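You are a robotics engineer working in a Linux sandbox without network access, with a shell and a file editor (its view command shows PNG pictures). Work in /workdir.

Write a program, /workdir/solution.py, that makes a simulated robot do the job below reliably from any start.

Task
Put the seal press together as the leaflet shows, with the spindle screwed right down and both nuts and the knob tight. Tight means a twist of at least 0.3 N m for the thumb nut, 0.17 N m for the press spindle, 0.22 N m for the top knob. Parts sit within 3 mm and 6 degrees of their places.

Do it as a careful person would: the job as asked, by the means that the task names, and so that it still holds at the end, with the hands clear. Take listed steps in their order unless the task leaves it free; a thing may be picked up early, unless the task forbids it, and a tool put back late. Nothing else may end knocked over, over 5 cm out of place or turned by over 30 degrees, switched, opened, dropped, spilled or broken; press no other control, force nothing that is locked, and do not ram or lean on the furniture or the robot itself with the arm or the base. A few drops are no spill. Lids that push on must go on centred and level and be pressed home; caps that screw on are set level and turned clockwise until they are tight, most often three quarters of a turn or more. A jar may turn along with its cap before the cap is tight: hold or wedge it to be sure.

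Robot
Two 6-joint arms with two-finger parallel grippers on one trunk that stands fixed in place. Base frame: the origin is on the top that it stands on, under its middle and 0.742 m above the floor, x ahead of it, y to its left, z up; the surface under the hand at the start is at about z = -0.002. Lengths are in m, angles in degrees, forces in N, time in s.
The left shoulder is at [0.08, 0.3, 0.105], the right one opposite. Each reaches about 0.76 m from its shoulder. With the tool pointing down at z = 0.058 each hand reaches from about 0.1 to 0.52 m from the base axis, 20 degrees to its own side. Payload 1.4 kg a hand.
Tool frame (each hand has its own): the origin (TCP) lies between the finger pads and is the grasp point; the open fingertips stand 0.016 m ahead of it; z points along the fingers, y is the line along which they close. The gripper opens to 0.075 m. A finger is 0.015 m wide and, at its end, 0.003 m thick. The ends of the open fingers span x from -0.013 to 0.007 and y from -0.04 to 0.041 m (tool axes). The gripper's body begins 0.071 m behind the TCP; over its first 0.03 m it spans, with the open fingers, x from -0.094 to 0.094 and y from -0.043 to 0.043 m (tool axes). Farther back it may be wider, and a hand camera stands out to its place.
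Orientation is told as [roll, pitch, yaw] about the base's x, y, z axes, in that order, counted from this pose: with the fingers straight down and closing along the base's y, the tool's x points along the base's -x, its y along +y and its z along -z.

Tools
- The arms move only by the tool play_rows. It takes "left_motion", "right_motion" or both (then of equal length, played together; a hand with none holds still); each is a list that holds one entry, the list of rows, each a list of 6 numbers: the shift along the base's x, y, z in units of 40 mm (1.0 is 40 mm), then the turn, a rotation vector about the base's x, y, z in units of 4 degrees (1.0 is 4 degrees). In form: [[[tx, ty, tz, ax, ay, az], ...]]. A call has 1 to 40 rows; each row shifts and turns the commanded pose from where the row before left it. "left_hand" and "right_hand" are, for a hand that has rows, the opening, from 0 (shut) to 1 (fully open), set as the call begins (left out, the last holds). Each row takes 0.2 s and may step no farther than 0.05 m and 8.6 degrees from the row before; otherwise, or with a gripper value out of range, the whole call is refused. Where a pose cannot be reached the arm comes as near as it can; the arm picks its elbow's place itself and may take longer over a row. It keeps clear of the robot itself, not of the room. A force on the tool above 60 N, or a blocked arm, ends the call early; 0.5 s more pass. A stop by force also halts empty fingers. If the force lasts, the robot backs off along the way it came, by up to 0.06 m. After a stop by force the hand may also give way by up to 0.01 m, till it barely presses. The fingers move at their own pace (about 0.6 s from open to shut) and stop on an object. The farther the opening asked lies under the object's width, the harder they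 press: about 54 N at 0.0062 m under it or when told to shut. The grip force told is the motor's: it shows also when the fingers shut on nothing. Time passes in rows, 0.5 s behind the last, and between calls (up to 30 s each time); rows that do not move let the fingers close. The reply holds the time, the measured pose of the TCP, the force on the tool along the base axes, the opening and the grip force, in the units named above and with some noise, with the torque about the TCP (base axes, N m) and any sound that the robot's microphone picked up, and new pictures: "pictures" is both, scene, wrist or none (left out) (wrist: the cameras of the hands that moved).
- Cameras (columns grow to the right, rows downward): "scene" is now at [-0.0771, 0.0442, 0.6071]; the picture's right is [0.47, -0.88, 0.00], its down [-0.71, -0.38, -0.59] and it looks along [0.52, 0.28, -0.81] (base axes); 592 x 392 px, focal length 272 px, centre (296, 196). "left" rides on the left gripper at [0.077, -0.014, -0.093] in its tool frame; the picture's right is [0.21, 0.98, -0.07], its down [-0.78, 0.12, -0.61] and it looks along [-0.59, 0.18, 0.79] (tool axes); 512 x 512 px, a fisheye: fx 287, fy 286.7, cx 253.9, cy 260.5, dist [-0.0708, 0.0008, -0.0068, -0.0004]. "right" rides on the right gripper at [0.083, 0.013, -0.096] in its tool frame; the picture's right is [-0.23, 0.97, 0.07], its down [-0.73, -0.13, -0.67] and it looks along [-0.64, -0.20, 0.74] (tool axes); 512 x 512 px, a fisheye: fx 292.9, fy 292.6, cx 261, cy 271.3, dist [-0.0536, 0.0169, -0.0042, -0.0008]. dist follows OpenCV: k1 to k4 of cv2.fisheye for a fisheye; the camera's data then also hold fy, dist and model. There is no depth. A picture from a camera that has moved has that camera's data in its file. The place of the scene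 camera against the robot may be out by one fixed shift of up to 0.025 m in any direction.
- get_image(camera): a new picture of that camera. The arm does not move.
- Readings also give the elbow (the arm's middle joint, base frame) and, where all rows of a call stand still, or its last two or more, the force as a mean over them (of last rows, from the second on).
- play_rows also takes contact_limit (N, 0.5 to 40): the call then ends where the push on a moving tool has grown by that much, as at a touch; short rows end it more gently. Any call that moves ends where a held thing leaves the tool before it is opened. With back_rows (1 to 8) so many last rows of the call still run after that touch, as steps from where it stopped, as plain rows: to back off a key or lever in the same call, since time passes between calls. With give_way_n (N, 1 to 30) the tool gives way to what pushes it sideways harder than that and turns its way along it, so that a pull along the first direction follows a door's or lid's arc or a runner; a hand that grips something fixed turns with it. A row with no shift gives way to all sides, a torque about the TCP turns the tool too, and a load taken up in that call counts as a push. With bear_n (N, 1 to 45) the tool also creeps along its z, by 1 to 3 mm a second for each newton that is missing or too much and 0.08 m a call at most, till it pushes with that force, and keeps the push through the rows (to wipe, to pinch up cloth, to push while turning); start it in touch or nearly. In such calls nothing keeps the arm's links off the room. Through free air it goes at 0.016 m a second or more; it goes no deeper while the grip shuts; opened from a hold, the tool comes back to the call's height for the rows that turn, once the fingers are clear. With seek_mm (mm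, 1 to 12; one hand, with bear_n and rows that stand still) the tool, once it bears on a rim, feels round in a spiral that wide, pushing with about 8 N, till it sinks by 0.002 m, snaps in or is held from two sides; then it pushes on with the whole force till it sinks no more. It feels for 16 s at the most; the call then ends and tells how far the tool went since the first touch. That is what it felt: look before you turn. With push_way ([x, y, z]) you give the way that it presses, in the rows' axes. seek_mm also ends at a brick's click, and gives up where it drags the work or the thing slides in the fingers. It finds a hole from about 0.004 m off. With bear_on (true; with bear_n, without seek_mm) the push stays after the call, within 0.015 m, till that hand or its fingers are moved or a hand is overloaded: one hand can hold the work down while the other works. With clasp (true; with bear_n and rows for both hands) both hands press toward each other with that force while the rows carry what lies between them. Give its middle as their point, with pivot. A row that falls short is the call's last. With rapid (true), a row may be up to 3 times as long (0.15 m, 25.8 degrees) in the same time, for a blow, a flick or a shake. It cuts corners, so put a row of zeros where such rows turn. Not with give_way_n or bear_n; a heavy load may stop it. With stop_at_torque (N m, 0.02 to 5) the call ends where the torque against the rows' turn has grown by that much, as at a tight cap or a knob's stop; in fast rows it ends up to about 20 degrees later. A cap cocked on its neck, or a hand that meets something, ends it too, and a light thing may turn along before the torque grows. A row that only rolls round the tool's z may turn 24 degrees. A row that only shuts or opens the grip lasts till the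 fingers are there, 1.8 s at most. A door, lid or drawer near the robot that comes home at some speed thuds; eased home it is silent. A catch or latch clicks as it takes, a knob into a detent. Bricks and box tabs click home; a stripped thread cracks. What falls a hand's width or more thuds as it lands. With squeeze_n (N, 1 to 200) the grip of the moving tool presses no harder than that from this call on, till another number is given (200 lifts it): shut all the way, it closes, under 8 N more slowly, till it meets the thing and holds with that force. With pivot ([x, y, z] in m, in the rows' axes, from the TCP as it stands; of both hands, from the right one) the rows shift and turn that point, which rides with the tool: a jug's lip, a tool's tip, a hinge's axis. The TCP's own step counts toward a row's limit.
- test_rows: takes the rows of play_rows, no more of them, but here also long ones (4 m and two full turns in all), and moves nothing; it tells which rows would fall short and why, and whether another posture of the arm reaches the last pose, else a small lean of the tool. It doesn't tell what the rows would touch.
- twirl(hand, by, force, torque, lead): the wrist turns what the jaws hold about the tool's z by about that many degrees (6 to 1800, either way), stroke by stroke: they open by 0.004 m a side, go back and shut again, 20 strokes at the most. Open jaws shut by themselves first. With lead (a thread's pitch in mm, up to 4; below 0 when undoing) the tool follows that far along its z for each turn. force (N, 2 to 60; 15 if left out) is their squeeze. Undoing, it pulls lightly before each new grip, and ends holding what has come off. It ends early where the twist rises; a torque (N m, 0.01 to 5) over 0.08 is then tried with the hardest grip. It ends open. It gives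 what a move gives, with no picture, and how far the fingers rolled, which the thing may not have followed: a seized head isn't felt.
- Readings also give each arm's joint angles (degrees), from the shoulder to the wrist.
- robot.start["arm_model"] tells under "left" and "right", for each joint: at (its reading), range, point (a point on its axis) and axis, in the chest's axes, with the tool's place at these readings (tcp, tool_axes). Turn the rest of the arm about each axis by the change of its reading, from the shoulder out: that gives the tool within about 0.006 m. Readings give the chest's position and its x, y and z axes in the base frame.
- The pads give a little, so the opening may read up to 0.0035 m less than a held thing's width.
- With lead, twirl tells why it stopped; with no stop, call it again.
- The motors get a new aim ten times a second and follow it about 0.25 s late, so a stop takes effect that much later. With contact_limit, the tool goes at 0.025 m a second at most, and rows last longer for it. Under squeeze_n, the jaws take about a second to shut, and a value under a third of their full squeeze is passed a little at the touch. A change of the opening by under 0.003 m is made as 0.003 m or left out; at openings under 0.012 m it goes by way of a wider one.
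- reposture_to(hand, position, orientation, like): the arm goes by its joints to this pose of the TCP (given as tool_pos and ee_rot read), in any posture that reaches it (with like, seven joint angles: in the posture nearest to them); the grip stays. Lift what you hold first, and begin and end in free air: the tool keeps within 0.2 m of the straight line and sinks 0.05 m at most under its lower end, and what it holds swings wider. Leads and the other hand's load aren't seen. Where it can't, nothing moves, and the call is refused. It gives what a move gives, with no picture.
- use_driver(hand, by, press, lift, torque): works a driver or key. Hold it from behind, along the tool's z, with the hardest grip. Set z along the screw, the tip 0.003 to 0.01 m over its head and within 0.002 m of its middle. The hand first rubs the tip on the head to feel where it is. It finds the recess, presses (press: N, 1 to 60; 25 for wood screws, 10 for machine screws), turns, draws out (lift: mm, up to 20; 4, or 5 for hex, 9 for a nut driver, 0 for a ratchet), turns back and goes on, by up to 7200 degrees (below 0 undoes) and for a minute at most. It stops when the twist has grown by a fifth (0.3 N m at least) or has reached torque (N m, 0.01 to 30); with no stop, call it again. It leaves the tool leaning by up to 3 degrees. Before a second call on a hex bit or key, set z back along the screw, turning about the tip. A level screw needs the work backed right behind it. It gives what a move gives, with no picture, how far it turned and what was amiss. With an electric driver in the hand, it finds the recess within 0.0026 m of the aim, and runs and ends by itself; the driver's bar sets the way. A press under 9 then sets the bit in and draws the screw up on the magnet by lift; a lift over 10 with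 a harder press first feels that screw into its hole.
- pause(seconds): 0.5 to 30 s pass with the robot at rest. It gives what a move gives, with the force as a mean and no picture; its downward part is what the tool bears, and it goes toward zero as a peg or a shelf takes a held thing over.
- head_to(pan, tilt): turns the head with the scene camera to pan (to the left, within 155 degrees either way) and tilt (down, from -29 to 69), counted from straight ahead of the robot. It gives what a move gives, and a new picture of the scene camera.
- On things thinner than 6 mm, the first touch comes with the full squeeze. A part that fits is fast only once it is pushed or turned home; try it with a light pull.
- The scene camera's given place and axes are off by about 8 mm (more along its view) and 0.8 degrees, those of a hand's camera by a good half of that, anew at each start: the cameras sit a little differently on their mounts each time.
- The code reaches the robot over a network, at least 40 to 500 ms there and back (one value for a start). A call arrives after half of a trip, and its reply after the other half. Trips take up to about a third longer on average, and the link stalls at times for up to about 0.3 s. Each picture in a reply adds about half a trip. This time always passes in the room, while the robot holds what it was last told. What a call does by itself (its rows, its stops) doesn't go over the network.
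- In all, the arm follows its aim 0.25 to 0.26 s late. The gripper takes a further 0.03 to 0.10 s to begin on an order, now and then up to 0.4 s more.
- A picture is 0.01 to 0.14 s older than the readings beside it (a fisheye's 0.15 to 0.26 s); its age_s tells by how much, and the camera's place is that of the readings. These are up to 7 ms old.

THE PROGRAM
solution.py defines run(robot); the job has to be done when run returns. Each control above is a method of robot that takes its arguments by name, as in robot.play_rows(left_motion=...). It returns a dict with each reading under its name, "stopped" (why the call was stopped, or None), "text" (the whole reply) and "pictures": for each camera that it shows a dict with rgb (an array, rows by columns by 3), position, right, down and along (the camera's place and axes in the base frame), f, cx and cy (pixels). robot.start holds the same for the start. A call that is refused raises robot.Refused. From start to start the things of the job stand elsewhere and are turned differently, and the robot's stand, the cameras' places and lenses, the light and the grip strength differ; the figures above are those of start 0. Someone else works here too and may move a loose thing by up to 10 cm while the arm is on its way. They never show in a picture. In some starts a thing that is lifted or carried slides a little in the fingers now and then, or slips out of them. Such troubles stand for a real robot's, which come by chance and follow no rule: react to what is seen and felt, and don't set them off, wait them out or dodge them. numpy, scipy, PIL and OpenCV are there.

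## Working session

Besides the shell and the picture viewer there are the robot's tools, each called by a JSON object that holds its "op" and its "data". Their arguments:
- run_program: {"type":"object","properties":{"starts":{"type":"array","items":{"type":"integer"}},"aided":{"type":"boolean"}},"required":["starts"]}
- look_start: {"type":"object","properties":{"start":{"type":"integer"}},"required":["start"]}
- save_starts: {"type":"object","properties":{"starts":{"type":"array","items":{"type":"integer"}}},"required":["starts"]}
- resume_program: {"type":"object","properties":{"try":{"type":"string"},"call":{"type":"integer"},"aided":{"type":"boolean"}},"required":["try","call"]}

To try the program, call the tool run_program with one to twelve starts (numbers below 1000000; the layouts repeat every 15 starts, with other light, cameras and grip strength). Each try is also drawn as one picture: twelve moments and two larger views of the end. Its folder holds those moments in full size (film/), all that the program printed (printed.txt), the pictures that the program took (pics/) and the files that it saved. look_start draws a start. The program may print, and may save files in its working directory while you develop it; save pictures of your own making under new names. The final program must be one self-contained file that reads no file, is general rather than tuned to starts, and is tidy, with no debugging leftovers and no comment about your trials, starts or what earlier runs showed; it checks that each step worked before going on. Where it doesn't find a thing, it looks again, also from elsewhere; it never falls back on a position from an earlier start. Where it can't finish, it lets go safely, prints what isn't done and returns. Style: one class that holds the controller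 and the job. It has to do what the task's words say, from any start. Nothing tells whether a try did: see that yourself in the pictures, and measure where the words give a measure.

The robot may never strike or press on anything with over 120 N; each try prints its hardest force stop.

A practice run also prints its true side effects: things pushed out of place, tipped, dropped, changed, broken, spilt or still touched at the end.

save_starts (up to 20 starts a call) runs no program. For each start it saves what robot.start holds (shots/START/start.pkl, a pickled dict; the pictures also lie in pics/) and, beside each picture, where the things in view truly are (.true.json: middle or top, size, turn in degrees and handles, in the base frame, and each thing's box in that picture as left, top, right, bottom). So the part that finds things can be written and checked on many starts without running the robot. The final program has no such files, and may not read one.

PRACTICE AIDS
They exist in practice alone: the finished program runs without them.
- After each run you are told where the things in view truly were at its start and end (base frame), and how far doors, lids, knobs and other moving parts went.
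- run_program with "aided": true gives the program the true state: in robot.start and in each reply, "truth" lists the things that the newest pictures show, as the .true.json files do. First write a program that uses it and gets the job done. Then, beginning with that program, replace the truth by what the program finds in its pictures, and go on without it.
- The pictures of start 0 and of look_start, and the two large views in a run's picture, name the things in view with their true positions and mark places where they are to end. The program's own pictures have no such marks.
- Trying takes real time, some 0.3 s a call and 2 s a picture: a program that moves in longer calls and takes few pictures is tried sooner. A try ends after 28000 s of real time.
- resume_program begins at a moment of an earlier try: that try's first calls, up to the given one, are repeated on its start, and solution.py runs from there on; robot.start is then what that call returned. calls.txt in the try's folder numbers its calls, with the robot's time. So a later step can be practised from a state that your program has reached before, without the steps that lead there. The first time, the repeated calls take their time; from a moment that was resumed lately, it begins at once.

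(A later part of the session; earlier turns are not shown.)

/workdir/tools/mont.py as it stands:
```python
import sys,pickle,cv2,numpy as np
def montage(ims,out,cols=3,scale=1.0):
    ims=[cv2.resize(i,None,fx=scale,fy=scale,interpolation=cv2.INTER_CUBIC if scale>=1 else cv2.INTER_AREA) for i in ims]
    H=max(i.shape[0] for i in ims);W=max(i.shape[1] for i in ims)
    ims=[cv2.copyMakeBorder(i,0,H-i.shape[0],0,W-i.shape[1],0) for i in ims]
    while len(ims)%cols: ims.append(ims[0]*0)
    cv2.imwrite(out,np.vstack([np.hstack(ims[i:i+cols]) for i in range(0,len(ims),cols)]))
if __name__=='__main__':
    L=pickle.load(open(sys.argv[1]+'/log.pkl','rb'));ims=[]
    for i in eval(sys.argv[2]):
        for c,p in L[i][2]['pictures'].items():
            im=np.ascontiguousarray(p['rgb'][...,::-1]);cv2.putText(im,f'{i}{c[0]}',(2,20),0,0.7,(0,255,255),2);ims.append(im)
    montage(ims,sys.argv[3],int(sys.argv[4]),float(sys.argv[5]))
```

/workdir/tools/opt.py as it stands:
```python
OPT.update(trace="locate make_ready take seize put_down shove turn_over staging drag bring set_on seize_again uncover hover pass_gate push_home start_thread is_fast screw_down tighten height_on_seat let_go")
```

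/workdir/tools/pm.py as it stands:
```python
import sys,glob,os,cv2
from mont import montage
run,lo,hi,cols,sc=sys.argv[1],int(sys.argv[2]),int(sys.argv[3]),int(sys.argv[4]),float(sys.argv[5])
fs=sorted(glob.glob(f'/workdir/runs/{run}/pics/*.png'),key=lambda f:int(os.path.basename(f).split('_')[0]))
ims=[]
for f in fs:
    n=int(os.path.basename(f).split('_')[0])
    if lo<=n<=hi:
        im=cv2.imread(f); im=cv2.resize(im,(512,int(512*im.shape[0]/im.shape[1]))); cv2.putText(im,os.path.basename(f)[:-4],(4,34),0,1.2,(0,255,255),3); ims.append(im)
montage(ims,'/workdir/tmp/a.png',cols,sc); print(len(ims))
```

View /workdir/tmp/a.png

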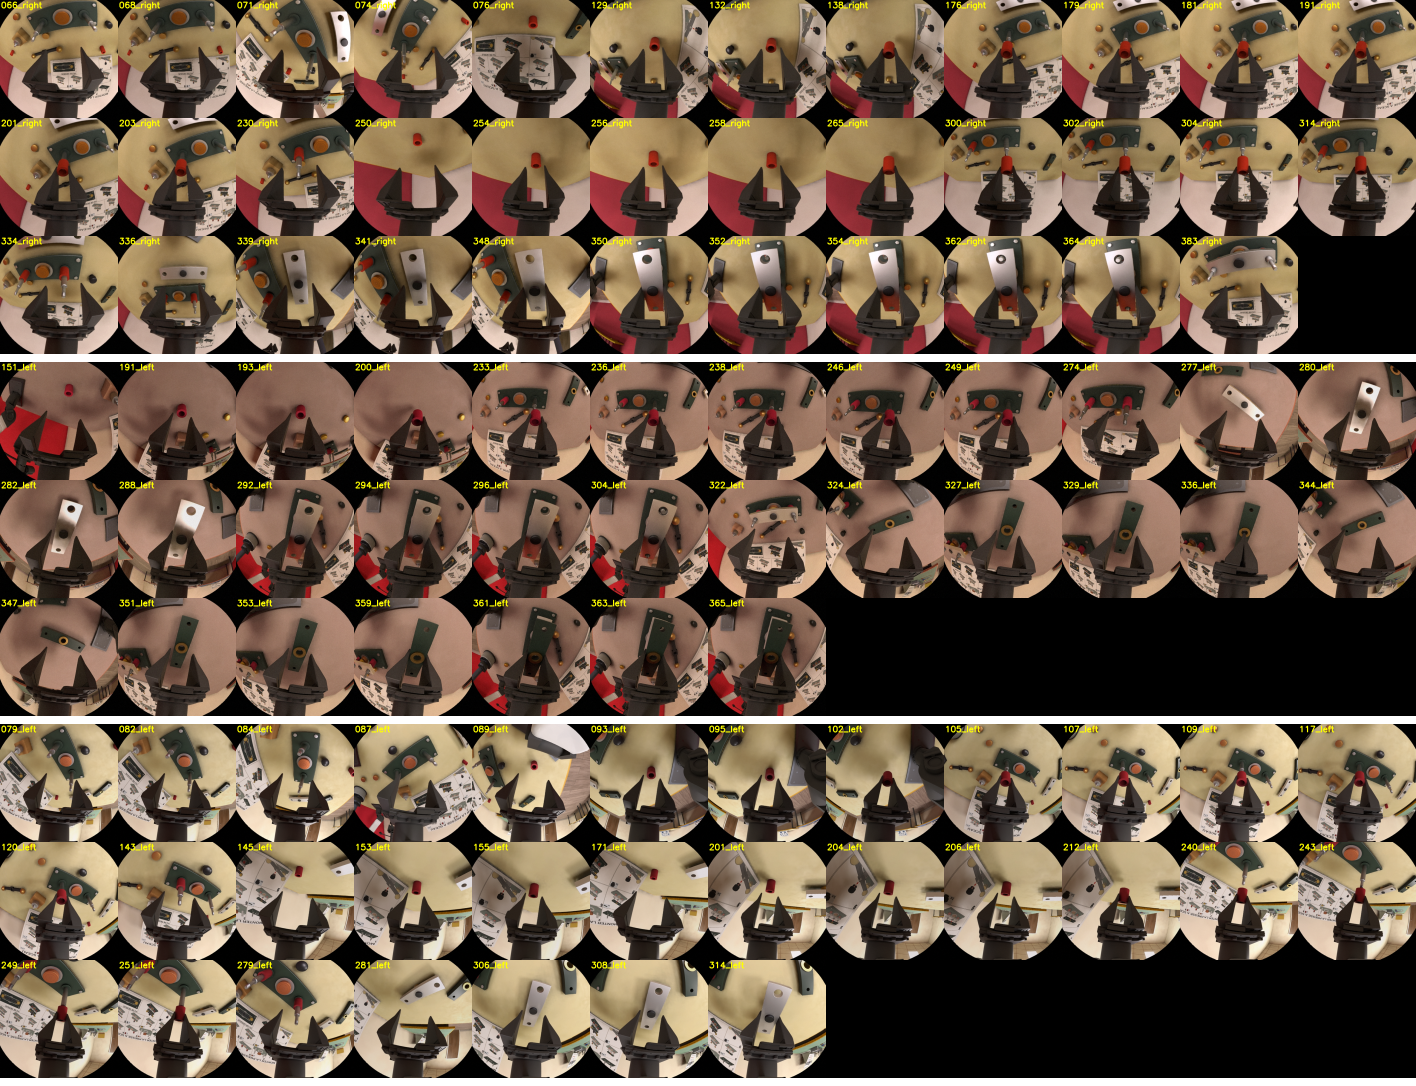

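```bash
cd /workdir/tools && python pm.py 051_start168 120 260 12 0.23 && cp ../tmp/a.png ../tmp/b.png && python pm.py 051_start174 120 260 12 0.23 && cp ../tmp/a.png ../tmp/c.png && python pm.py 051_start172 60 380 12 0.23 && python - <<'E'
import cv2,numpy as np
ims=[cv2.imread(f'/workdir/tmp/{n}.png') for n in 'bca']
cv2.imwrite('/workdir/tmp/a.png',np.vstack([np.vstack([i,np.full((8,i.shape[1],3),255,np.uint8)]) for i in ims]))
E
```

```text
22
21
33
```

View /workdir/tmp/a.png

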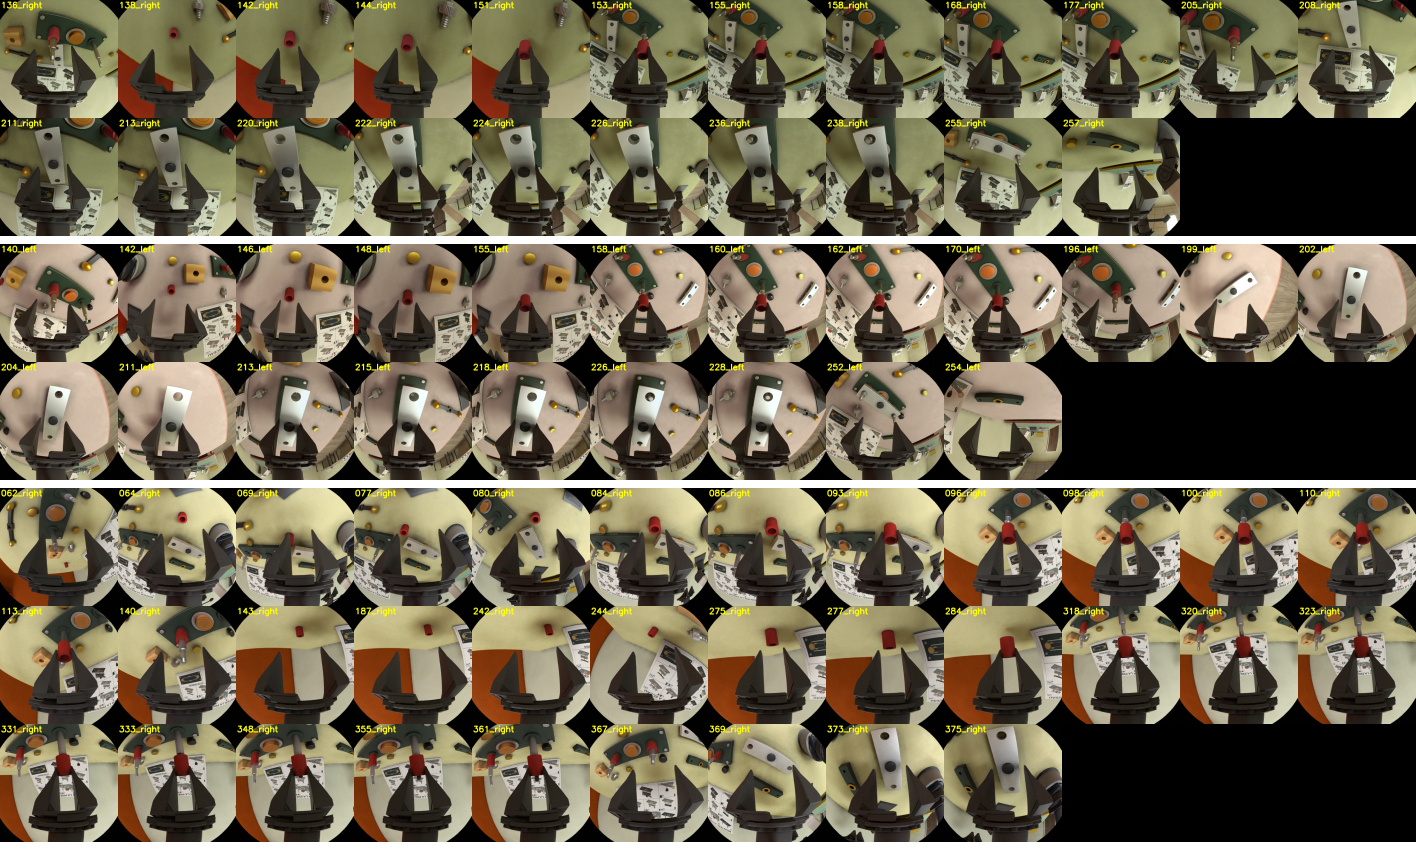

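```bash
cd /workdir && ./build.sh && wc -l solution.py && cat src/40_arm.py | sed -n 1,140p
```

```text
2194 solution.py


# ---------------------------------------------------------------- the arms

BONES = (((0, 0, 0), Z), ((0.02, 0, 0), Y), ((0, 0, 0.264), Y),  # for each joint: the way to it, and its axis
         ((-0.06, 0, 0.245), Y), ((0, 0, 0.074), -X), ((0, 0, 0), Z))
HAND = shift(0.044, 0, 0.1663)
LIMITS = np.array([[-145, -85, 30, -86, -85, -115], [145, 115, 160, 86, 85, 115]]) * DEG
HOME = np.array([0, 24.8, 73, 82.2, 0, 0]) * DEG
PARKING = np.array([30, -35, 115, 84, 0, 0]) * DEG
MASSES = ((1, 1.2, (0, 0, 0.13)), (2, 0.85, (-0.03, 0, 0.12)), (3, 0.8, (0, 0, 0.066)), (5, 0.5, (0, 0, 0.076)))
DEAD_BAND = np.array([0.17, 0.29, 0.16, 0.52, 0.47, 0.58]) * DEG  # how far a joint trails its aim
PLAY = np.array([0.11, 0.05, 0.02, 0.04, 0.04, 0.04]) * DEG  # the share of that which the readings don't show
FULL_OPENING = 0.075
BLOCKED = 19  # a force that the joints' friction can't explain
FORK = 0.013  # the opening for pushing a part
STEEPEST = 47 * DEG  # how far the hand may lean where it grips on the table
PALM = [box("finger", 100, 92, -100, -65, -44)]
LIMBS = {1: [box("robot", 76, 90, -35, 300, spacing=20)], 2: [box("robot", 76, 80, -35, 280, -60, spacing=20)],
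         3: [box("robot", 130, 76, -30, 110, -25, spacing=20)],
         6: [box("robot", 200, 130, -160, -45, 3, spacing=20), box("robot", 66, 110, -45, 16, -26, spacing=20)]}
NECK = [lathe("robot", [(58, -20), (58, 25)], sides=12), lathe("robot", [(36, 0), (36, 110)], sides=12),
        *moved([lathe("robot", [(26, 0), (26, 450)], sides=12)], shift(z=0.08) @ turn(Y, -19 * DEG))]
TABLE = [box("table", 3000, 3000, -200, 0, spacing=500)]


def beads(start, end, count, radius):
    return np.c_[np.linspace(start, end, count), np.full(count, radius)] * MM


ARM_BEADS = {1: beads((0, 0, 130), (0, 0, 264), 3, 42), 2: beads((-60, 0, 0), (-60, 0, 245), 6, 38),
             3: beads((-55, 0, 70), (0, 0, 70), 2, 42), 5: beads((0, 0, 25), (0, 0, 60), 2, 36)}
HAND_BEADS = np.vstack([*(beads((-84, y, -64), (-8, y, -79), 4, 14) for y in (-34, -11, 11, 34)),
                        beads((15, 0, -100), (60, 0, -100), 3, 12)])
FINGER_BEADS = np.vstack([beads((5, 1.5, 13), (5, 2, -12), 6, 1.5), beads((-4, 1.5, 13), (-26, 2, -12), 7, 1.5),
                          beads((4, 3, 2), (4, 5, -12), 3, 2.5), beads((-12, 3, 2), (-25, 5, -12), 3, 2.5),
                          *(beads((x, y, -20), (far, out, -56), 5, 4) for x, far in ((2, 2), (-14, -31), (-30, -64))
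                            for y, out in ((5, 8), (7, 21)))])


def skeleton(joints):
    """The frames of the six links and of the tool, from the arm's foot."""
    frames = [np.eye(4)]
    for (bone, axis), angle in zip(BONES, np.moveaxis(joints, -1, 0)):
        frames.append(frames[-1] @ shift(*bone) @ turn(axis, angle))
    return frames[1:] + [frames[-1] @ HAND]


def fold(radius, height):
    """Shoulder and elbow angles that put the end of the forearm there."""
    upper, fore = 0.264, np.hypot(0.06, 0.245)
    bend = np.arccos(np.clip((radius ** 2 + height ** 2 - upper ** 2 - fore ** 2) / (2 * upper * fore), -1, 1))
    shoulder = np.arctan2(radius, height) - np.arctan2(fore * np.sin(bend), upper + fore * np.cos(bend))
    return shoulder, bend + np.arctan2(0.06, 0.245)


def solve_joints(tool):
    wrist = (tool @ inverse(HAND))[..., :3, 3]
    swing = heading(wrist)
    axes = turn(Z, -swing) @ tool
    pitch = np.arctan2(axes[..., 0, 2], axes[..., 2, 2]) % (2 * np.pi)
    lean, roll = np.arcsin(np.clip(axes[..., 1, 2], -1, 1)), np.arctan2(axes[..., 1, 0], axes[..., 1, 1])
    shoulder, elbow = fold(norm(wrist[..., :2]) - 0.02 - 0.074 * np.sin(pitch), wrist[..., 2] - 0.074 * np.cos(pitch))
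    return np.stack([swing, shoulder, elbow, pitch - shoulder - elbow, lean, roll], -1)


def joint_room(joints):
    return np.minimum(joints - LIMITS[0], LIMITS[1] - joints).min(-1)


def weight_torques(joints):
    frames, torques = skeleton(joints), np.zeros(np.shape(joints))
    for link, mass, centre in MASSES:
        centre = (frames[link] @ shift(*centre))[..., :3, 3]
        for joint in range(1, min(link, 4) + 1):
            lever, axis = centre - frames[joint][..., :3, 3], frames[joint][..., :3, :3] @ BONES[joint][1]
            torques[..., joint] += 9.81 * mass * (lever[..., 0] * axis[..., 1] - lever[..., 1] * axis[..., 0])
    return torques


def hoist(joints, height, radius, swing):
    """The posture with the end of the forearm at least that high, and at most that far out and round."""
    radius_now, _, height_now = skeleton(joints * [0, 1, 1, 1, 1, 1])[3][:3, 3]
    shoulder, elbow = fold(min(radius_now, radius) - 0.02, max(height_now, height))
    wrist = min(joints[1:4].sum() - shoulder - elbow, 80 * DEG)
    return np.array([np.clip(joints[0], -swing, swing), shoulder, elbow, wrist, *joints[4:]])


def spread_rows(corners, stride=1.0):
    """Postures, one for each row, along straight lines of the joints; they begin and end gently."""
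    fine = np.vstack([np.linspace(start, end, 12) for start, end in zip(corners, corners[1:])])
    tools = skeleton(fine)[-1]
    steps = gap(tools[:-1], tools[1:])
    effort = np.r_[0, np.cumsum(np.maximum(norm(steps[:, :3]) / 0.046, norm(steps[:, 3:]) / (7.5 * DEG)))]
    count = int(effort[-1] / stride + min(2.4, 1 + 2 * effort[-1]))
    speed = np.minimum(np.minimum(np.arange(count), np.arange(count)[::-1]) * 0.4 + 0.45, 1)
    marks = np.cumsum(speed) / speed.sum() * effort[-1]
    return np.stack([np.interp(marks, effort, column) for column in fine.T], -1)


def room_between(points, radii, solids, enough=0.04):
    """For each set of beads, its distance from the nearest solid."""
    room = np.full(points.shape[:-1], enough)
    radii = np.broadcast_to(radii, room.shape)
    low, high = points.min((0, 1)) - enough - radii.max(), points.max((0, 1)) + enough + radii.max()
    for part in solids:
        if (part.corners.max(0) > low).all() and (part.corners.min(0) < high).all():
            near = ((points - part.middle) ** 2) @ np.ones(3) < (part.radius + radii + enough) ** 2
            outside = (points[near] @ part.planes[:, :3].T + part.planes[:, 3]).max(1)
            room[near] = np.minimum(room[near], outside - radii[near])
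    return room.min(1)
```

{"op": "run_program", "data": {"starts": [166,175], "aided": true}}

```text
start 166: the program ran to its end; ended at 1811 s after 989 calls; force stops 0; side effects: none; picture: runs/052_start166/film.png
truly, at the start (base frame, m): counter die middle [0.079, 0.157, 0.009], turned 40.0 degrees; spring sleeve middle [0.565, -0.179, 0.017], turned 21.0 degrees; spring sleeve middle [0.189, -0.006, 0.017], turned 43.0 degrees; die plate middle [0.686, -0.294, 0.017], turned 41.0 degrees; press bridge middle [0.246, 0.065, 0.011], turned -41.0 degrees; fly arm middle [0.318, -0.29, 0.013], turned -78.0 degrees; thumb nut middle [0.469, -0.275, 0.008], turned -36.0 degrees; thumb nut middle [0.516, -0.345, 0.008], turned -39.0 degrees; press spindle middle [0.518, -0.103, 0.016], turned -153.0 degrees; top knob middle [0.198, -0.162, 0.014], turned -78.0 degrees; spindle block middle [0.556, -0.268, 0.018], turned -26.0 degrees; leaflet middle [0.59, 0.079, 0.141], turned -45.0 degrees
truly, at the end (base frame, m): counter die middle [0.386, -0.165, 0.026], turned -32.0 degrees; spring sleeve middle [0.434, -0.209, 0.041], turned 25.0 degrees; spring sleeve middle [0.338, -0.119, 0.041], turned 115.0 degrees; die plate middle [0.387, -0.164, 0.062], turned -43.0 degrees; press bridge middle [0.386, -0.165, 0.1], turned 137.0 degrees; fly arm middle [0.386, -0.165, 0.149], turned 6.0 degrees; thumb nut middle [0.434, -0.209, 0.116], turned 140.0 degrees; thumb nut middle [0.338, -0.119, 0.116], turned -41.0 degrees; press spindle middle [0.386, -0.165, 0.117], turned -175.0 degrees; top knob middle [0.386, -0.165, 0.16], turned 179.0 degrees; spindle block middle [0.556, -0.268, 0.018], turned -26.0 degrees
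Trouble: the right arm met something.
Trouble: the fingers met something at the spindle.
The seal press is put together.

start 175: the program ran to its end; ended at 1511 s after 736 calls; force stops 0; side effects: none; picture: runs/052_start175/film.png
truly, at the start (base frame, m): counter die middle [0.096, 0.003, 0.005], turned -123.0 degrees; spring sleeve middle [0.167, 0.353, 0.013], turned -7.0 degrees; spring sleeve middle [0.654, 0.269, 0.013], turned 40.0 degrees; die plate middle [0.517, 0.397, 0.013], turned 158.0 degrees; press bridge middle [0.4, 0.494, 0.007], turned -173.0 degrees; fly arm middle [0.205, -0.097, 0.009], turned 61.0 degrees; thumb nut middle [0.17, 0.127, 0.004], turned 145.0 degrees; thumb nut middle [0.091, 0.115, 0.004], turned -99.0 degrees; press spindle middle [0.316, 0.027, 0.034], turned -170.0 degrees; top knob middle [0.255, 0.252, 0.01], turned 85.0 degrees; spindle block middle [0.316, 0.027, 0.013], turned -156.0 degrees; leaflet middle [0.596, 0.014, 0.139], turned -135.0 degrees
truly, at the end (base frame, m): counter die middle [0.317, 0.211, 0.021], turned -46.0 degrees; spring sleeve middle [0.273, 0.167, 0.035], turned -132.0 degrees; die plate middle [0.317, 0.21, 0.055], turned -135.0 degrees; press bridge middle [0.317, 0.21, 0.091], turned -135.0 degrees; fly arm middle [0.317, 0.21, 0.136], turned 137.0 degrees; thumb nut middle [0.273, 0.167, 0.106], turned -88.0 degrees; thumb nut middle [0.361, 0.254, 0.106], turned 66.0 degrees; press spindle middle [0.317, 0.21, 0.106], turned 49.0 degrees; top knob middle [0.317, 0.21, 0.147], turned 98.0 degrees; spindle block middle [0.317, 0.025, 0.013], turned -156.0 degrees
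Trouble: the die is not where it was.
The seal press is put together.
```

```bash
cd /workdir && grep -n "TROUBLE" runs/052_start166/dev.txt runs/052_start175/dev.txt | cut -c1-240; n=$(grep -n TROUBLE runs/052_start166/dev.txt | head -1 | cut -d: -f1); sed -n "$((n-8)),$((n+22))p" runs/052_start166/dev.txt | cut -c1-230; cat tools/show.py | head -50; ls runs/052_start166 | head -30; sed -n '/^def find_leaflet/,/^class /p' src/*.py | head -70
```

```text
runs/052_start166/dev.txt:591:[622 1091s] !!! TROUBLE the right arm met something @ fit>prepare>make_ready>take>seize>reach_for>close_in>glide
runs/052_start166/dev.txt:618:[641 1120s] !!! TROUBLE the fingers met something at the spindle @ fit>prepare>make_ready>take>seize>reach_for
runs/052_start175/dev.txt:152:[20 58s] !!! TROUBLE the die is not where it was @ fit>take>seize>reach_for
[612 1077s]  see plate no sc 0.91 sh 0.29 len 112 d 0.13 chi -1 [0.1 0.8 -0.6 0.2 0. -0.1] err [-1.8 3.1 -0.6] true [0.387 -0.164 0.062] yaw -43.0 tilt 0
[612 1077s]  see block OK sc 0.98 sh 1.00 len 304 d 0.25 chi 1 [-0.5 -0. -0.1 0.4 0.1 -0.1] err [-1.3 1.6 -1.4] true [0.556 -0.268 0.018] yaw -26.0 tilt 0
[612 1077s]  see nut no sc 0.98 sh 0.14 len 35 d 0.10 chi -1 [-0.2 -0.2 -0.3 0. 0. -0.2] err [-1.3 2.2 -1.6] true [0.434 -0.209 0.116] yaw 138.0 tilt 0
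[612 1077s]  see spindle OK sc 0.62 sh 1.00 len 312 d 0.21 chi 2 [1.4 0.1 0.1 -0.1 -1.1 -1.1] err [0.7 2.3 -1.8] true [0.518 -0.103 0.016] yaw -153.0 tilt 90
[612 1077s]  > take right spindle [-4.8 -0. 44.9]
[612 1077s]   > seize right spindle [-4.8 -0. 44.9]
[617 1084s]    see spindle OK sc 0.72 sh 1.00 len 388 d 0.17 chi 1 [-0.4 -0.9 0.6 -0.8 0.2 -0.1] err [0.1 2.4 -1.7] true [0.518 -0.103 0.016] yaw -153.0 tilt 90
[619 1088s]    see spindle OK sc 0.71 sh 1.00 len 413 d 0.16 chi 1 [-1.4 -0.1 0.3 -0.1 0.6 0.] err [0. 2.3 -1.4] true [0.518 -0.103 0.016] yaw -153.0 tilt 90
[622 1091s] !!! TROUBLE the right arm met something @ fit>prepare>make_ready>take>seize>reach_for>close_in>glide
[628 1099s] === MARK recovered cpu 66 wall 1143
[628 1099s] > height_on_seat spindle 0
[628 1099s] < height_on_seat None w 58.6 F [-8.3 -4.0 -3.0] M [0.04 -0.03 0.0] tcp [506.7 -104.7 75.7] [0.518 -0.103 0.016] yaw -153.0 tilt 90
[628 1099s] > make_ready spindle 0
[628 1099s]  > locate spindle
[630 1101s]   see base no sc 0.78 sh 0.30 len 225 d 0.17 chi -1 [-0.1 -1.2 0.9 -0.3 0.1 -0.2]
[630 1101s]   see bridge no sc 0.95 sh 0.10 len 96 d 0.09 chi -1 [0.4 0.4 0.6 0.1 0. 0.5] err [-0.7 3.3 0.1] true [0.386 -0.165 0.1] yaw 137.0 tilt 0
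[630 1101s]   see plate no sc 0.93 sh 0.26 len 101 d 0.13 chi -1 [0.2 1.6 0.1 0.5 -0.1 -0.1] err [-1.7 3.1 -0.6] true [0.387 -0.164 0.062] yaw -43.0 tilt 0
[630 1101s]   see block OK sc 0.98 sh 1.00 len 308 d 0.24 chi 1 [0.5 -0.9 0.8 -0.1 -0.1 -0.] err [-1.1 1.5 -1.4] true [0.556 -0.268 0.018] yaw -26.0 tilt 0
[630 1101s]   see cand spindle face 90 m 19.38 sc 0.65 col 0.43 sh 1.00 len 323 [546. -82. 16.]
[630 1101s]   see cand spindle face 90 m 0.00 sc 0.51 col 0.46 sh 1.00 len 330 [470. -126. 16.]
[630 1101s]   see cand spindle face 90 m 19.33 sc 0.65 col 0.43 sh 1.00 len 322 [567. -69. 16.]
[630 1101s]   FOUND spindle True face 90 sc 0.65 col 0.43 len 323 chi 2 [511. -104. 15.] err [0.6 2.3 -1.4] true [0.518 -0.103 0.016] yaw -153.0 tilt 90
[630 1101s]  < locate None w 74.6 F [5.0 2.2 1.7] M [0.04 -0.07 0.02] tcp [511.4 -104.4 102.4] [0.518 -0.103 0.016] yaw -153.0 tilt 90
[630 1101s]  > staging spindle 0
[630 1101s]  < staging (right,[-4.8 -0. 44.9],[232.3 -22.9 15.6]) w 74.6 F [5.0 2.2 1.7] M [0.04 -0.07 0.02] tcp [511.4 -104.4 102.4] [0.518 -0.103 0.016] yaw -153.0 tilt 90
[632 1107s]  see base OK sc 0.74 sh 0.32 len 232 d 0.17 chi 1 [0.4 -0.9 0.5 -0.2 -0. -0.1]
[632 1107s]  see bridge no sc 0.94 sh 0.12 len 120 d 0.09 chi -1 [0.2 -0.4 -0. -0.2 0.2 0.6] err [-0.7 3.3 0.1] true [0.386 -0.165 0.1] yaw 137.0 tilt 0
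[632 1107s]  see plate no sc 0.91 sh 0.28 len 108 d 0.13 chi -1 [0. 0.7 -0.5 0.2 0. -0.] err [-1.6 3. -0.6] true [0.387 -0.164 0.062] yaw -43.0 tilt 0
[632 1107s]  see block OK sc 0.98 sh 1.00 len 304 d 0.25 chi 0 [-0. 0. 0.2 0. 0.1 0.] err [-1.1 1.5 -1.3] true [0.556 -0.268 0.018] yaw -26.0 tilt 0
[632 1107s]  see nut no sc 0.96 sh 0.17 len 42 d 0.10 chi -1 [-0.1 -0.2 -0.3 0. 0. 0.7] err [-1.2 2.2 -1.5] true [0.434 -0.209 0.116] yaw 140.0 tilt 0
[632 1107s]  see spindle OK sc 0.66 sh 1.00 len 310 d 0.21 chi 1 [1.5 -0.1 -0.5 -0. -1.1 -0.2] err [0.6 2.3 -1.7] true [0.518 -0.103 0.016] yaw -153.0 tilt 90
# show.py run "[ids]" [zoom=1] [crop x,y,w,h or -] [cols] [overlay=1]
import sys,pickle,cv2,numpy as np,glob
from mont import montage
def load(run):
    L=pickle.load(open(glob.glob(f'/workdir/runs/{run}*/log.pkl')[0] if not glob.glob(f'/workdir/runs/{run}/log.pkl') else f'/workdir/runs/{run}/log.pkl','rb'))
    return L
def rgb(p):
    if 'rgb' not in p:p['rgb']=cv2.imdecode(p['png'],1) if 'png' in p else cv2.imread(p['file'])[...,::-1].copy()
    return p['rgb']
def draw(r,c,z=1,box=None,overlay=True):
    p=r['pictures'][c];im=np.ascontiguousarray(rgb(p)[...,::-1]);x,y,w,h=box or (0,0,im.shape[1],im.shape[0])
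    im=cv2.resize(im[y:y+h,x:x+w],None,fx=z,fy=z,interpolation=cv2.INTER_CUBIC);im=(255*(im/255.)**0.75).astype(np.uint8)
    for f in r.get('fits',[]) if overlay else []:
        if f['camera']!=c:continue
        for uv,s in zip(f['pixels'],f['support']):
            u,v=((uv-[x,y]+.5)*z-.5).round().astype(int);cv2.circle(im,(int(u),int(v)),int(z>1.5),(0,255,0) if s>.5 and f['ok'] else (0,255,255) if s>.5 else (255,0,255),-1)
    return im
if __name__=='__main__':
    a=sys.argv+[None]*6;L=load(a[1]);ims=[]
    for i in eval(a[2]):
        for c in L[i][2]['pictures']:
            im=draw(L[i][2],c,float(a[3] or 1),eval(a[4]) if a[4] and a[4]!='-' else None,a[6]!='0');cv2.putText(im,f'{i}{c[0]}',(2,20),0,0.7,(0,255,255),2);ims.append(im)
    montage(ims,'/workdir/tmp/a.png',int(a[5] or 3))
calls.txt
dev.txt
film
film.png
log.pkl
look_0003_look.pkl
look_0015_look.pkl
look_0056_look.pkl
look_0124_look.pkl
look_0196_look.pkl
look_0279_look.pkl
look_0318_look.pkl
look_0320_look.pkl
look_0418_look.pkl
look_0610_look.pkl
look_0630_look.pkl
look_0649_look.pkl
look_0703_look.pkl
look_0733_look.pkl
look_0827_look.pkl
look_0877_look.pkl
mark_0013_die.pkl
mark_0054_sleeve.pkl
mark_0122_sleeve.pkl
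mark_0170_plate.pkl
mark_0277_bridge.pkl
mark_0316_nut.pkl
mark_0416_nut.pkl
mark_0588_spindle.pkl
mark_0628_recovered.pkl
def find_leaflet(picture, frame):
    """Pose and width of the leaflet, a sheet with print up to its edges that stands behind that frame and faces it."""
    tone = np.log(picture["light"] + 0.02)
    paper = cv2.morphologyEx(tone, cv2.MORPH_CLOSE, np.ones((7, 7)))
    ink = np.float32((paper - tone).mean(2) > 0.15) * picture["free"]
    ink = np.minimum(4 * cv2.GaussianBlur(ink, (0, 0), 4), 1)
    run = np.linspace(-0.47, 0.47, 12)
    rim = np.vstack([np.c_[run, 0 * run + side][:, ::order] for side in (-0.5, 0.5) for order in (1, -1)])
    marks = leaflet_face(*np.vstack([rim * scale + [0, 0.5] for scale in (0.5, 0.8, 1.15, 0.985, 1.015)]).T)
    random, span = np.random.default_rng(0), np.array([0.3, 0.12, 15 * DEG, 0.07])
    guesses = random.uniform(-1, 1, (10000, 4))
    for spread in 0.15 * 0.8 ** np.arange(12):
        x, y, spin, width = ([0, 0.24, 0, 0.42] + span * guesses.clip(-1, 1)).T
        poses = shift(x, y) @ turn(Z, spin)
        pixels = project(picture, carry(frame @ poses, marks * width[:, None, None]))
        inks, tones = sample(ink, pixels).reshape(-1, 5, len(rim)), sample(paper, pixels).reshape(-1, 5, len(rim), 3)
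        edge = np.minimum(norm(tones[:, 3] - tones[:, 4]), 1) ** 0.5 * sample(picture["free"], pixels[:, -len(rim):])
        order = np.argsort(-(inks[:, 0] + inks[:, 1] - inks[:, 2] + 2 * edge).mean(1))[:100]
        guesses = np.vstack([guesses[order], guesses[order.repeat(20)] + spread * random.normal(size=(2000, 4))])
    return poses[order[0]], width[order[0]]


# ---------------------------------------------------------------- the arms

BONES = (((0, 0, 0), Z), ((0.02, 0, 0), Y), ((0, 0, 0.264), Y),  # for each joint: the way to it, and its axis
         ((-0.06, 0, 0.245), Y), ((0, 0, 0.074), -X), ((0, 0, 0), Z))
HAND = shift(0.044, 0, 0.1663)
LIMITS = np.array([[-145, -85, 30, -86, -85, -115], [145, 115, 160, 86, 85, 115]]) * DEG
HOME = np.array([0, 24.8, 73, 82.2, 0, 0]) * DEG
PARKING = np.array([30, -35, 115, 84, 0, 0]) * DEG
MASSES = ((1, 1.2, (0, 0, 0.13)), (2, 0.85, (-0.03, 0, 0.12)), (3, 0.8, (0, 0, 0.066)), (5, 0.5, (0, 0, 0.076)))
DEAD_BAND = np.array([0.17, 0.29, 0.16, 0.52, 0.47, 0.58]) * DEG  # how far a joint trails its aim
PLAY = np.array([0.11, 0.05, 0.02, 0.04, 0.04, 0.04]) * DEG  # the share of that which the readings don't show
FULL_OPENING = 0.075
BLOCKED = 19  # a force that the joints' friction can't explain
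FORK = 0.013  # the opening for pushing a part
STEEPEST = 47 * DEG  # how far the hand may lean where it grips on the table
PALM = [box("finger", 100, 92, -100, -65, -44)]
LIMBS = {1: [box("robot", 76, 90, -35, 300, spacing=20)], 2: [box("robot", 76, 80, -35, 280, -60, spacing=20)],
         3: [box("robot", 130, 76, -30, 110, -25, spacing=20)],
         6: [box("robot", 200, 130, -160, -45, 3, spacing=20), box("robot", 66, 110, -45, 16, -26, spacing=20)]}
NECK = [lathe("robot", [(58, -20), (58, 25)], sides=12), lathe("robot", [(36, 0), (36, 110)], sides=12),
        *moved([lathe("robot", [(26, 0), (26, 450)], sides=12)], shift(z=0.08) @ turn(Y, -19 * DEG))]
TABLE = [box("table", 3000, 3000, -200, 0, spacing=500)]


def beads(start, end, count, radius):
    return np.c_[np.linspace(start, end, count), np.full(count, radius)] * MM


ARM_BEADS = {1: beads((0, 0, 130), (0, 0, 264), 3, 42), 2: beads((-60, 0, 0), (-60, 0, 245), 6, 38),
             3: beads((-55, 0, 70), (0, 0, 70), 2, 42), 5: beads((0, 0, 25), (0, 0, 60), 2, 36)}
HAND_BEADS = np.vstack([*(beads((-84, y, -64), (-8, y, -79), 4, 14) for y in (-34, -11, 11, 34)),
                        beads((15, 0, -100), (60, 0, -100), 3, 12)])
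FINGER_BEADS = np.vstack([beads((5, 1.5, 13), (5, 2, -12), 6, 1.5), beads((-4, 1.5, 13), (-26, 2, -12), 7, 1.5),
                          beads((4, 3, 2), (4, 5, -12), 3, 2.5), beads((-12, 3, 2), (-25, 5, -12), 3, 2.5),
                          *(beads((x, y, -20), (far, out, -56), 5, 4) for x, far in ((2, 2), (-14, -31), (-30, -64))
                            for y, out in ((5, 8), (7, 21)))])


def skeleton(joints):
    """The frames of the six links and of the tool, from the arm's foot."""
    frames = [np.eye(4)]
    for (bone, axis), angle in zip(BONES, np.moveaxis(joints, -1, 0)):
        frames.append(frames[-1] @ shift(*bone) @ turn(axis, angle))
    return frames[1:] + [frames[-1] @ HAND]


def fold(radius, height):
    """Shoulder and elbow angles that put the end of the forearm there."""
```

```bash
cd /workdir && cat tools/dev.py | cut -c1-200 | sed -n 1,230p
```

```text
# ================================================================ development only
import glob, json, os, pickle, sys, time, traceback
cv2.setNumThreads(1)
np.set_printoptions(suppress=True, linewidth=200, precision=2)
NAMES = {"counter die": "die", "spring sleeve": "sleeve", "die plate": "plate", "press bridge": "bridge", "thumb nut": "nut",
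         "press spindle": "spindle", "fly arm": "fly arm", "top knob": "knob", "spindle block": "block"}
U6 = np.array([MM] * 3 + [DEG] * 3)


def shelve(index, reply):
    os.makedirs("my", exist_ok=True)
    for camera, p in reply["pictures"].items():
        if "rgb" in p:
            p["file"] = os.path.abspath(f"my/{index}_{camera}.png")
            cv2.imwrite(p["file"], p.pop("rgb")[..., ::-1])


class Dev(SealPress):
    out, log, depth = None, [], 0

    def say(self, *a):
        text = " ".join(map(str, a))
        text = text if "\n" in text else " ".join(text.replace("[ ", "[").replace(" ]", "]").replace(", ", " ").split()).replace("[ ", "[")
        print(f"[{len(Dev.log)} {self.reply.get('time', 0):.0f}s]" + " " * Dev.depth, text, file=Dev.out or sys.stdout, flush=True)

    def call(self, name, **k):
        if Dev.out and Dev.log:
            shelve(len(Dev.log), Dev.log[-1][2])
        super().call(name, **k)
        r = self.reply
        Dev.log.append((name, k, r))
        if r["stopped"]:
            self.say("STOPPED", name, r["stopped"])
        extra = [l for l in r["text"].split("\n") if l.split(":")[0] not in self.robot.start["text"] and "joints allow" not in l and "mean force" not in l and l != r["stopped"] and "stops so far" not 
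        if extra:
            self.say("TEXT", extra)
        if os.path.exists("/workdir/STOP"):
            raise KeyboardInterrupt

    def survey(self):
        if self.worker is None:
            super().survey()

    def learn(self, miss, noise, gate=np.inf):
        value, slopes = self.linearise(miss)
        self.surprise = value @ np.linalg.solve(slopes @ self.doubt @ slopes.T + noise, value)
        return super().learn(miss, noise, gate)

    def truth_of(self, thing):
        T = [t for t in self.reply.get("truth") or [] if NAMES.get(t["name"]) == thing.kind]
        if not T:
            return ""
        top = max(p.corners[:, 2].max() for p in SHAPES[thing.kind]) * self.size
        c = carry(self.place(thing), [0, 0, top / 2])
        t = min(T, key=lambda t: norm(t["centre"] - c))
        return f"err {((c - t['centre']) / MM).round(1)} true {t['centre']} yaw {t['yaw']} tilt {t['tilt']}"

    def match(self, picture, shape, view, free, around=()):
        self.last_prior = view(self.mean)
        self.last_fit = super().match(picture, shape, view, free, around)
        return self.last_fit

    def sight_fingers(self, picture):
        super().sight_fingers(picture)
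        self.say("fingers", self.last_fit and round(self.last_fit.score, 2), round(self.surprise), self.mean[picture["arm"].mount] / U6)

    def sight(self, thing, picture, *a, **k):
        self.surprise, self.last_fit = -1, None
        ok = super().sight(thing, picture, *a, **k)
        f = self.last_fit
        if f is not None:
            held = any(a.held is thing for a in self.arms)
            self.note(thing, picture, f, ok)
            self.say("see", thing.kind, "held" * held, "OK" if ok else "no", f"sc {f.score:.2f} sh {f.shown:.2f} len {f.length.sum():.0f} d {norm(f.frame[:3, 3]):.2f} chi {self.surprise:.0f}",
                     (gap(self.last_prior, f.frame) / U6).round(1), self.truth_of(thing))
        return ok

    def note(self, thing, picture, f, ok):
        self.reply.setdefault("fits", []).append(dict(
            kind=thing.kind, ok=ok, frame=f.frame, prior=self.last_prior, score=f.score, pixels=f.pixels.astype(np.float32), support=(f.support / f.length).astype(np.float32),
            held=any(a.held is thing for a in self.arms), size=self.size, fitted=thing.fitted, camera=picture["arm"].hand if picture["arm"] else "scene", eye=self.camera(picture),
            free=cv2.imencode(".png", picture["free"])[1],
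            around=[(o.kind, rescaled(inverse(self.place(thing)) @ self.place(o), 1 / self.size)) for o in self.things if o is not thing and o.found]))

    def status(self, thing, label=""):
        arm = self.worker
        T = inverse(self.place(self.base)) @ self.place(thing)
        self.say(label, f"w {arm.width / MM:.1f} F {self.reply[arm.hand + '_force']} M {self.reply[arm.hand + '_ft_torque']}",
                 f"part {(T[:3, 3] / self.mm).round(1)} lag {((arm.aim - arm.joints) / DEG).round(1)} roll {arm.joints[5] / DEG:.0f}", self.truth_of(thing).split("true")[-1])

    def report(self):
        m = self.mean
        B = self.place(self.base)
        self.say("k", round(self.size, 4), "table", m[self.table_slot] / MM, "base", B[:3, 3] / MM, round(heading(B[:, 0]) / DEG, 2))
        for a in self.arms:
            if a.lessons:
                self.say(a.hand, "off", m[a.offset] / DEG, "shift", m[a.shift] / MM, "give", m[a.give][1:5] / DEG, "play", m[a.play] / DEG, "mount", m[a.mount] / U6)

    def mark(self, label, prefix="mark"):
        if not Dev.out:
            return
        state = {k: v for k, v in self.__dict__.items() if k not in ("robot", "reply", "last_fit")}
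        key = (self.reply["time"], self.reply["left_tool_pos"], self.reply["right_tool_pos"])
        pickle.dump((key, state), open(f"{prefix}_{len(Dev.log):04d}_{label}.pkl", "wb"))
        prefix == "mark" and self.say("=== MARK", label, f"cpu {time.process_time():.0f} wall {time.time() - Dev.t0:.0f}")

    def resume(self):
        r = self.robot.start
        best = []
        for p in glob.glob("/workdir/runs/*_start%s/mark_*.pkl" % os.getcwd().split("start")[-1]):
            key, state = pickle.load(open(p, "rb"))
            best.append((abs(key[0] - r["time"]) * 1e-4 + norm(np.r_[key[1], key[2]] - np.r_[r["left_tool_pos"], r["right_tool_pos"]]), p))
        e, p = min(best)
        self.say("resumed", p, e)
        self.__dict__.update(pickle.load(open(p, "rb"))[1])
        for t in self.kit:
            t.__dict__.setdefault("fallen", not t.found)
            t.__dict__.setdefault("trail", []), t.__dict__.setdefault("upended", False)
        self.__dict__.setdefault("snags", [])
        self.done = set(self.done)
        return p

    def step(self, kind, x):
        self.mark(kind.replace(" ", ""))
        self.report()
        if len(self.done) >= OPT.get("steps", 99):
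            raise KeyboardInterrupt
        return super().step(kind, x)

    def judge(self, kind, picture, *a):
        merit, place, fit = super().judge(kind, picture, *a)
        if fit is not None and hasattr(fit, "colours") and fit.score > 0.45:
            self.say("see cand", kind, f"face {np.arccos(place[2, 2].clip(-1, 1)) / DEG:.0f} m {merit:.2f} sc {fit.score:.2f} col {fit.colours.min():.2f} sh {fit.shown:.2f} len {fit.length.sum():.0f}"
        return merit, place, fit

    def welcome(self, thing, place, picture, fit):
        super().welcome(thing, place, picture, fit)
        self.note(thing, picture, fit, thing.found)
        self.say("FOUND", thing.kind, thing.found, f"face {np.arccos(place[2, 2].clip(-1, 1)) / DEG:.0f} sc {fit.score:.2f} col {fit.colours.min():.2f} len {fit.length.sum():.0f} chi {self.surprise:.0

    def discover(self, picture, things):
        self.mark("look", "look")
        super().discover(picture, things)
        if not all(t.found for t in things):
            self.say("not found", [t.kind for t in things if not t.found])

    def check_die(self, die):
        global engraving
        inner = engraving

        def engraving(*a):
            v = inner(*a)
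            self.say("DIE ring", round(100 * v, 1), "tilt", (self.spot(die)[:2, 2] / DEG).round(1), round(norm(self.spot(die)[:2, 2]) / DEG, 1), "z", round(self.spot(die)[2, 3] / self.mm, 1), self.tru
            return v
        try:
            super().check_die(die)
        finally:
            engraving = inner

    def recover(self):
        self.say("!!! TROUBLE", sys.exc_info()[1], "@", ">".join(f.name for f in traceback.extract_tb(sys.exc_info()[2]) if f.name != "outer"))
        super().recover()
        self.mark("recovered")


def traced(name):
    inner = getattr(Dev, name)

    def outer(self, *a, **k):
        def short(v):
            if isinstance(v, Record):
                return getattr(v, "hand", None) or getattr(v, "kind", "rec")
            if isinstance(v, np.ndarray):
                return str((v[:3, 3] / MM).round(1)) if v.shape == (4, 4) else str((v / DEG).round()) if v.shape == (6,) else str(v.round(3)) if v.size < 6 else f"arr{v.shape}"
            if isinstance(v, (list, tuple)):
                return "(" + ",".join(map(short, v[:4])) + ")"
            return "pic" if isinstance(v, dict) else f"{v:.4f}" if isinstance(v, float) else "fn" if callable(v) else str(v)
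        self.say(">", name, *map(short, a), *(f"{n}={short(v)}" for n, v in k.items()))
        Dev.depth += 1
        try:
            result = inner(self, *a, **k)
        finally:
            Dev.depth -= 1
        arm = next((v for v in a if isinstance(v, Record) and hasattr(v, "hand")), self.worker)
        info = ""
        if arm:
            info = f"w {arm.width / MM:.1f} F {self.reply[arm.hand + '_force']} M {self.reply[arm.hand + '_ft_torque']} tcp {(self.tool(arm)[:3, 3] / MM).round(1)}"
            if arm.held:
                T = inverse(self.place(self.base)) @ self.place(arm.held)
                info += f" part {(T[:3, 3] / self.mm).round(1)} tilt {(T[:2, 2] / DEG).round(1)} yaw {heading(T[:, 0]) / DEG:.1f}"
        thing = arm and (arm.held or next((v for v in a if isinstance(v, Record) and hasattr(v, "kind")), None))
        self.say("<", name, short(result), info, self.truth_of(thing).split("true")[-1] if thing else "")
        return result
    setattr(Dev, name, outer)


OPT = {}
exec(open("/workdir/tools/opt.py").read())
for _name in OPT.get("trace", "").split():
    if hasattr(Dev, _name):
        traced(_name)


def run(robot):
    Dev.out, Dev.t0 = open("dev.txt", "w"), time.time()
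    job = Dev.__new__(Dev)
    job.robot, job.reply = robot, robot.start
    try:
        if robot.start["time"] > 1:
            job.resume()
        else:
            job.__init__(robot)
        if "experiment" in OPT:
            OPT["experiment"](job)
        else:
            job.work()
    except BaseException:
        job.say(traceback.format_exc())
        print(traceback.format_exc()[-300:])
    job.mark("end")
    for index, (name, k, r) in enumerate([("start", {}, robot.start)] + Dev.log):
        shelve(index, r)
    pickle.dump([("start", {}, robot.start)] + Dev.log, open("log.pkl", "wb"))
```

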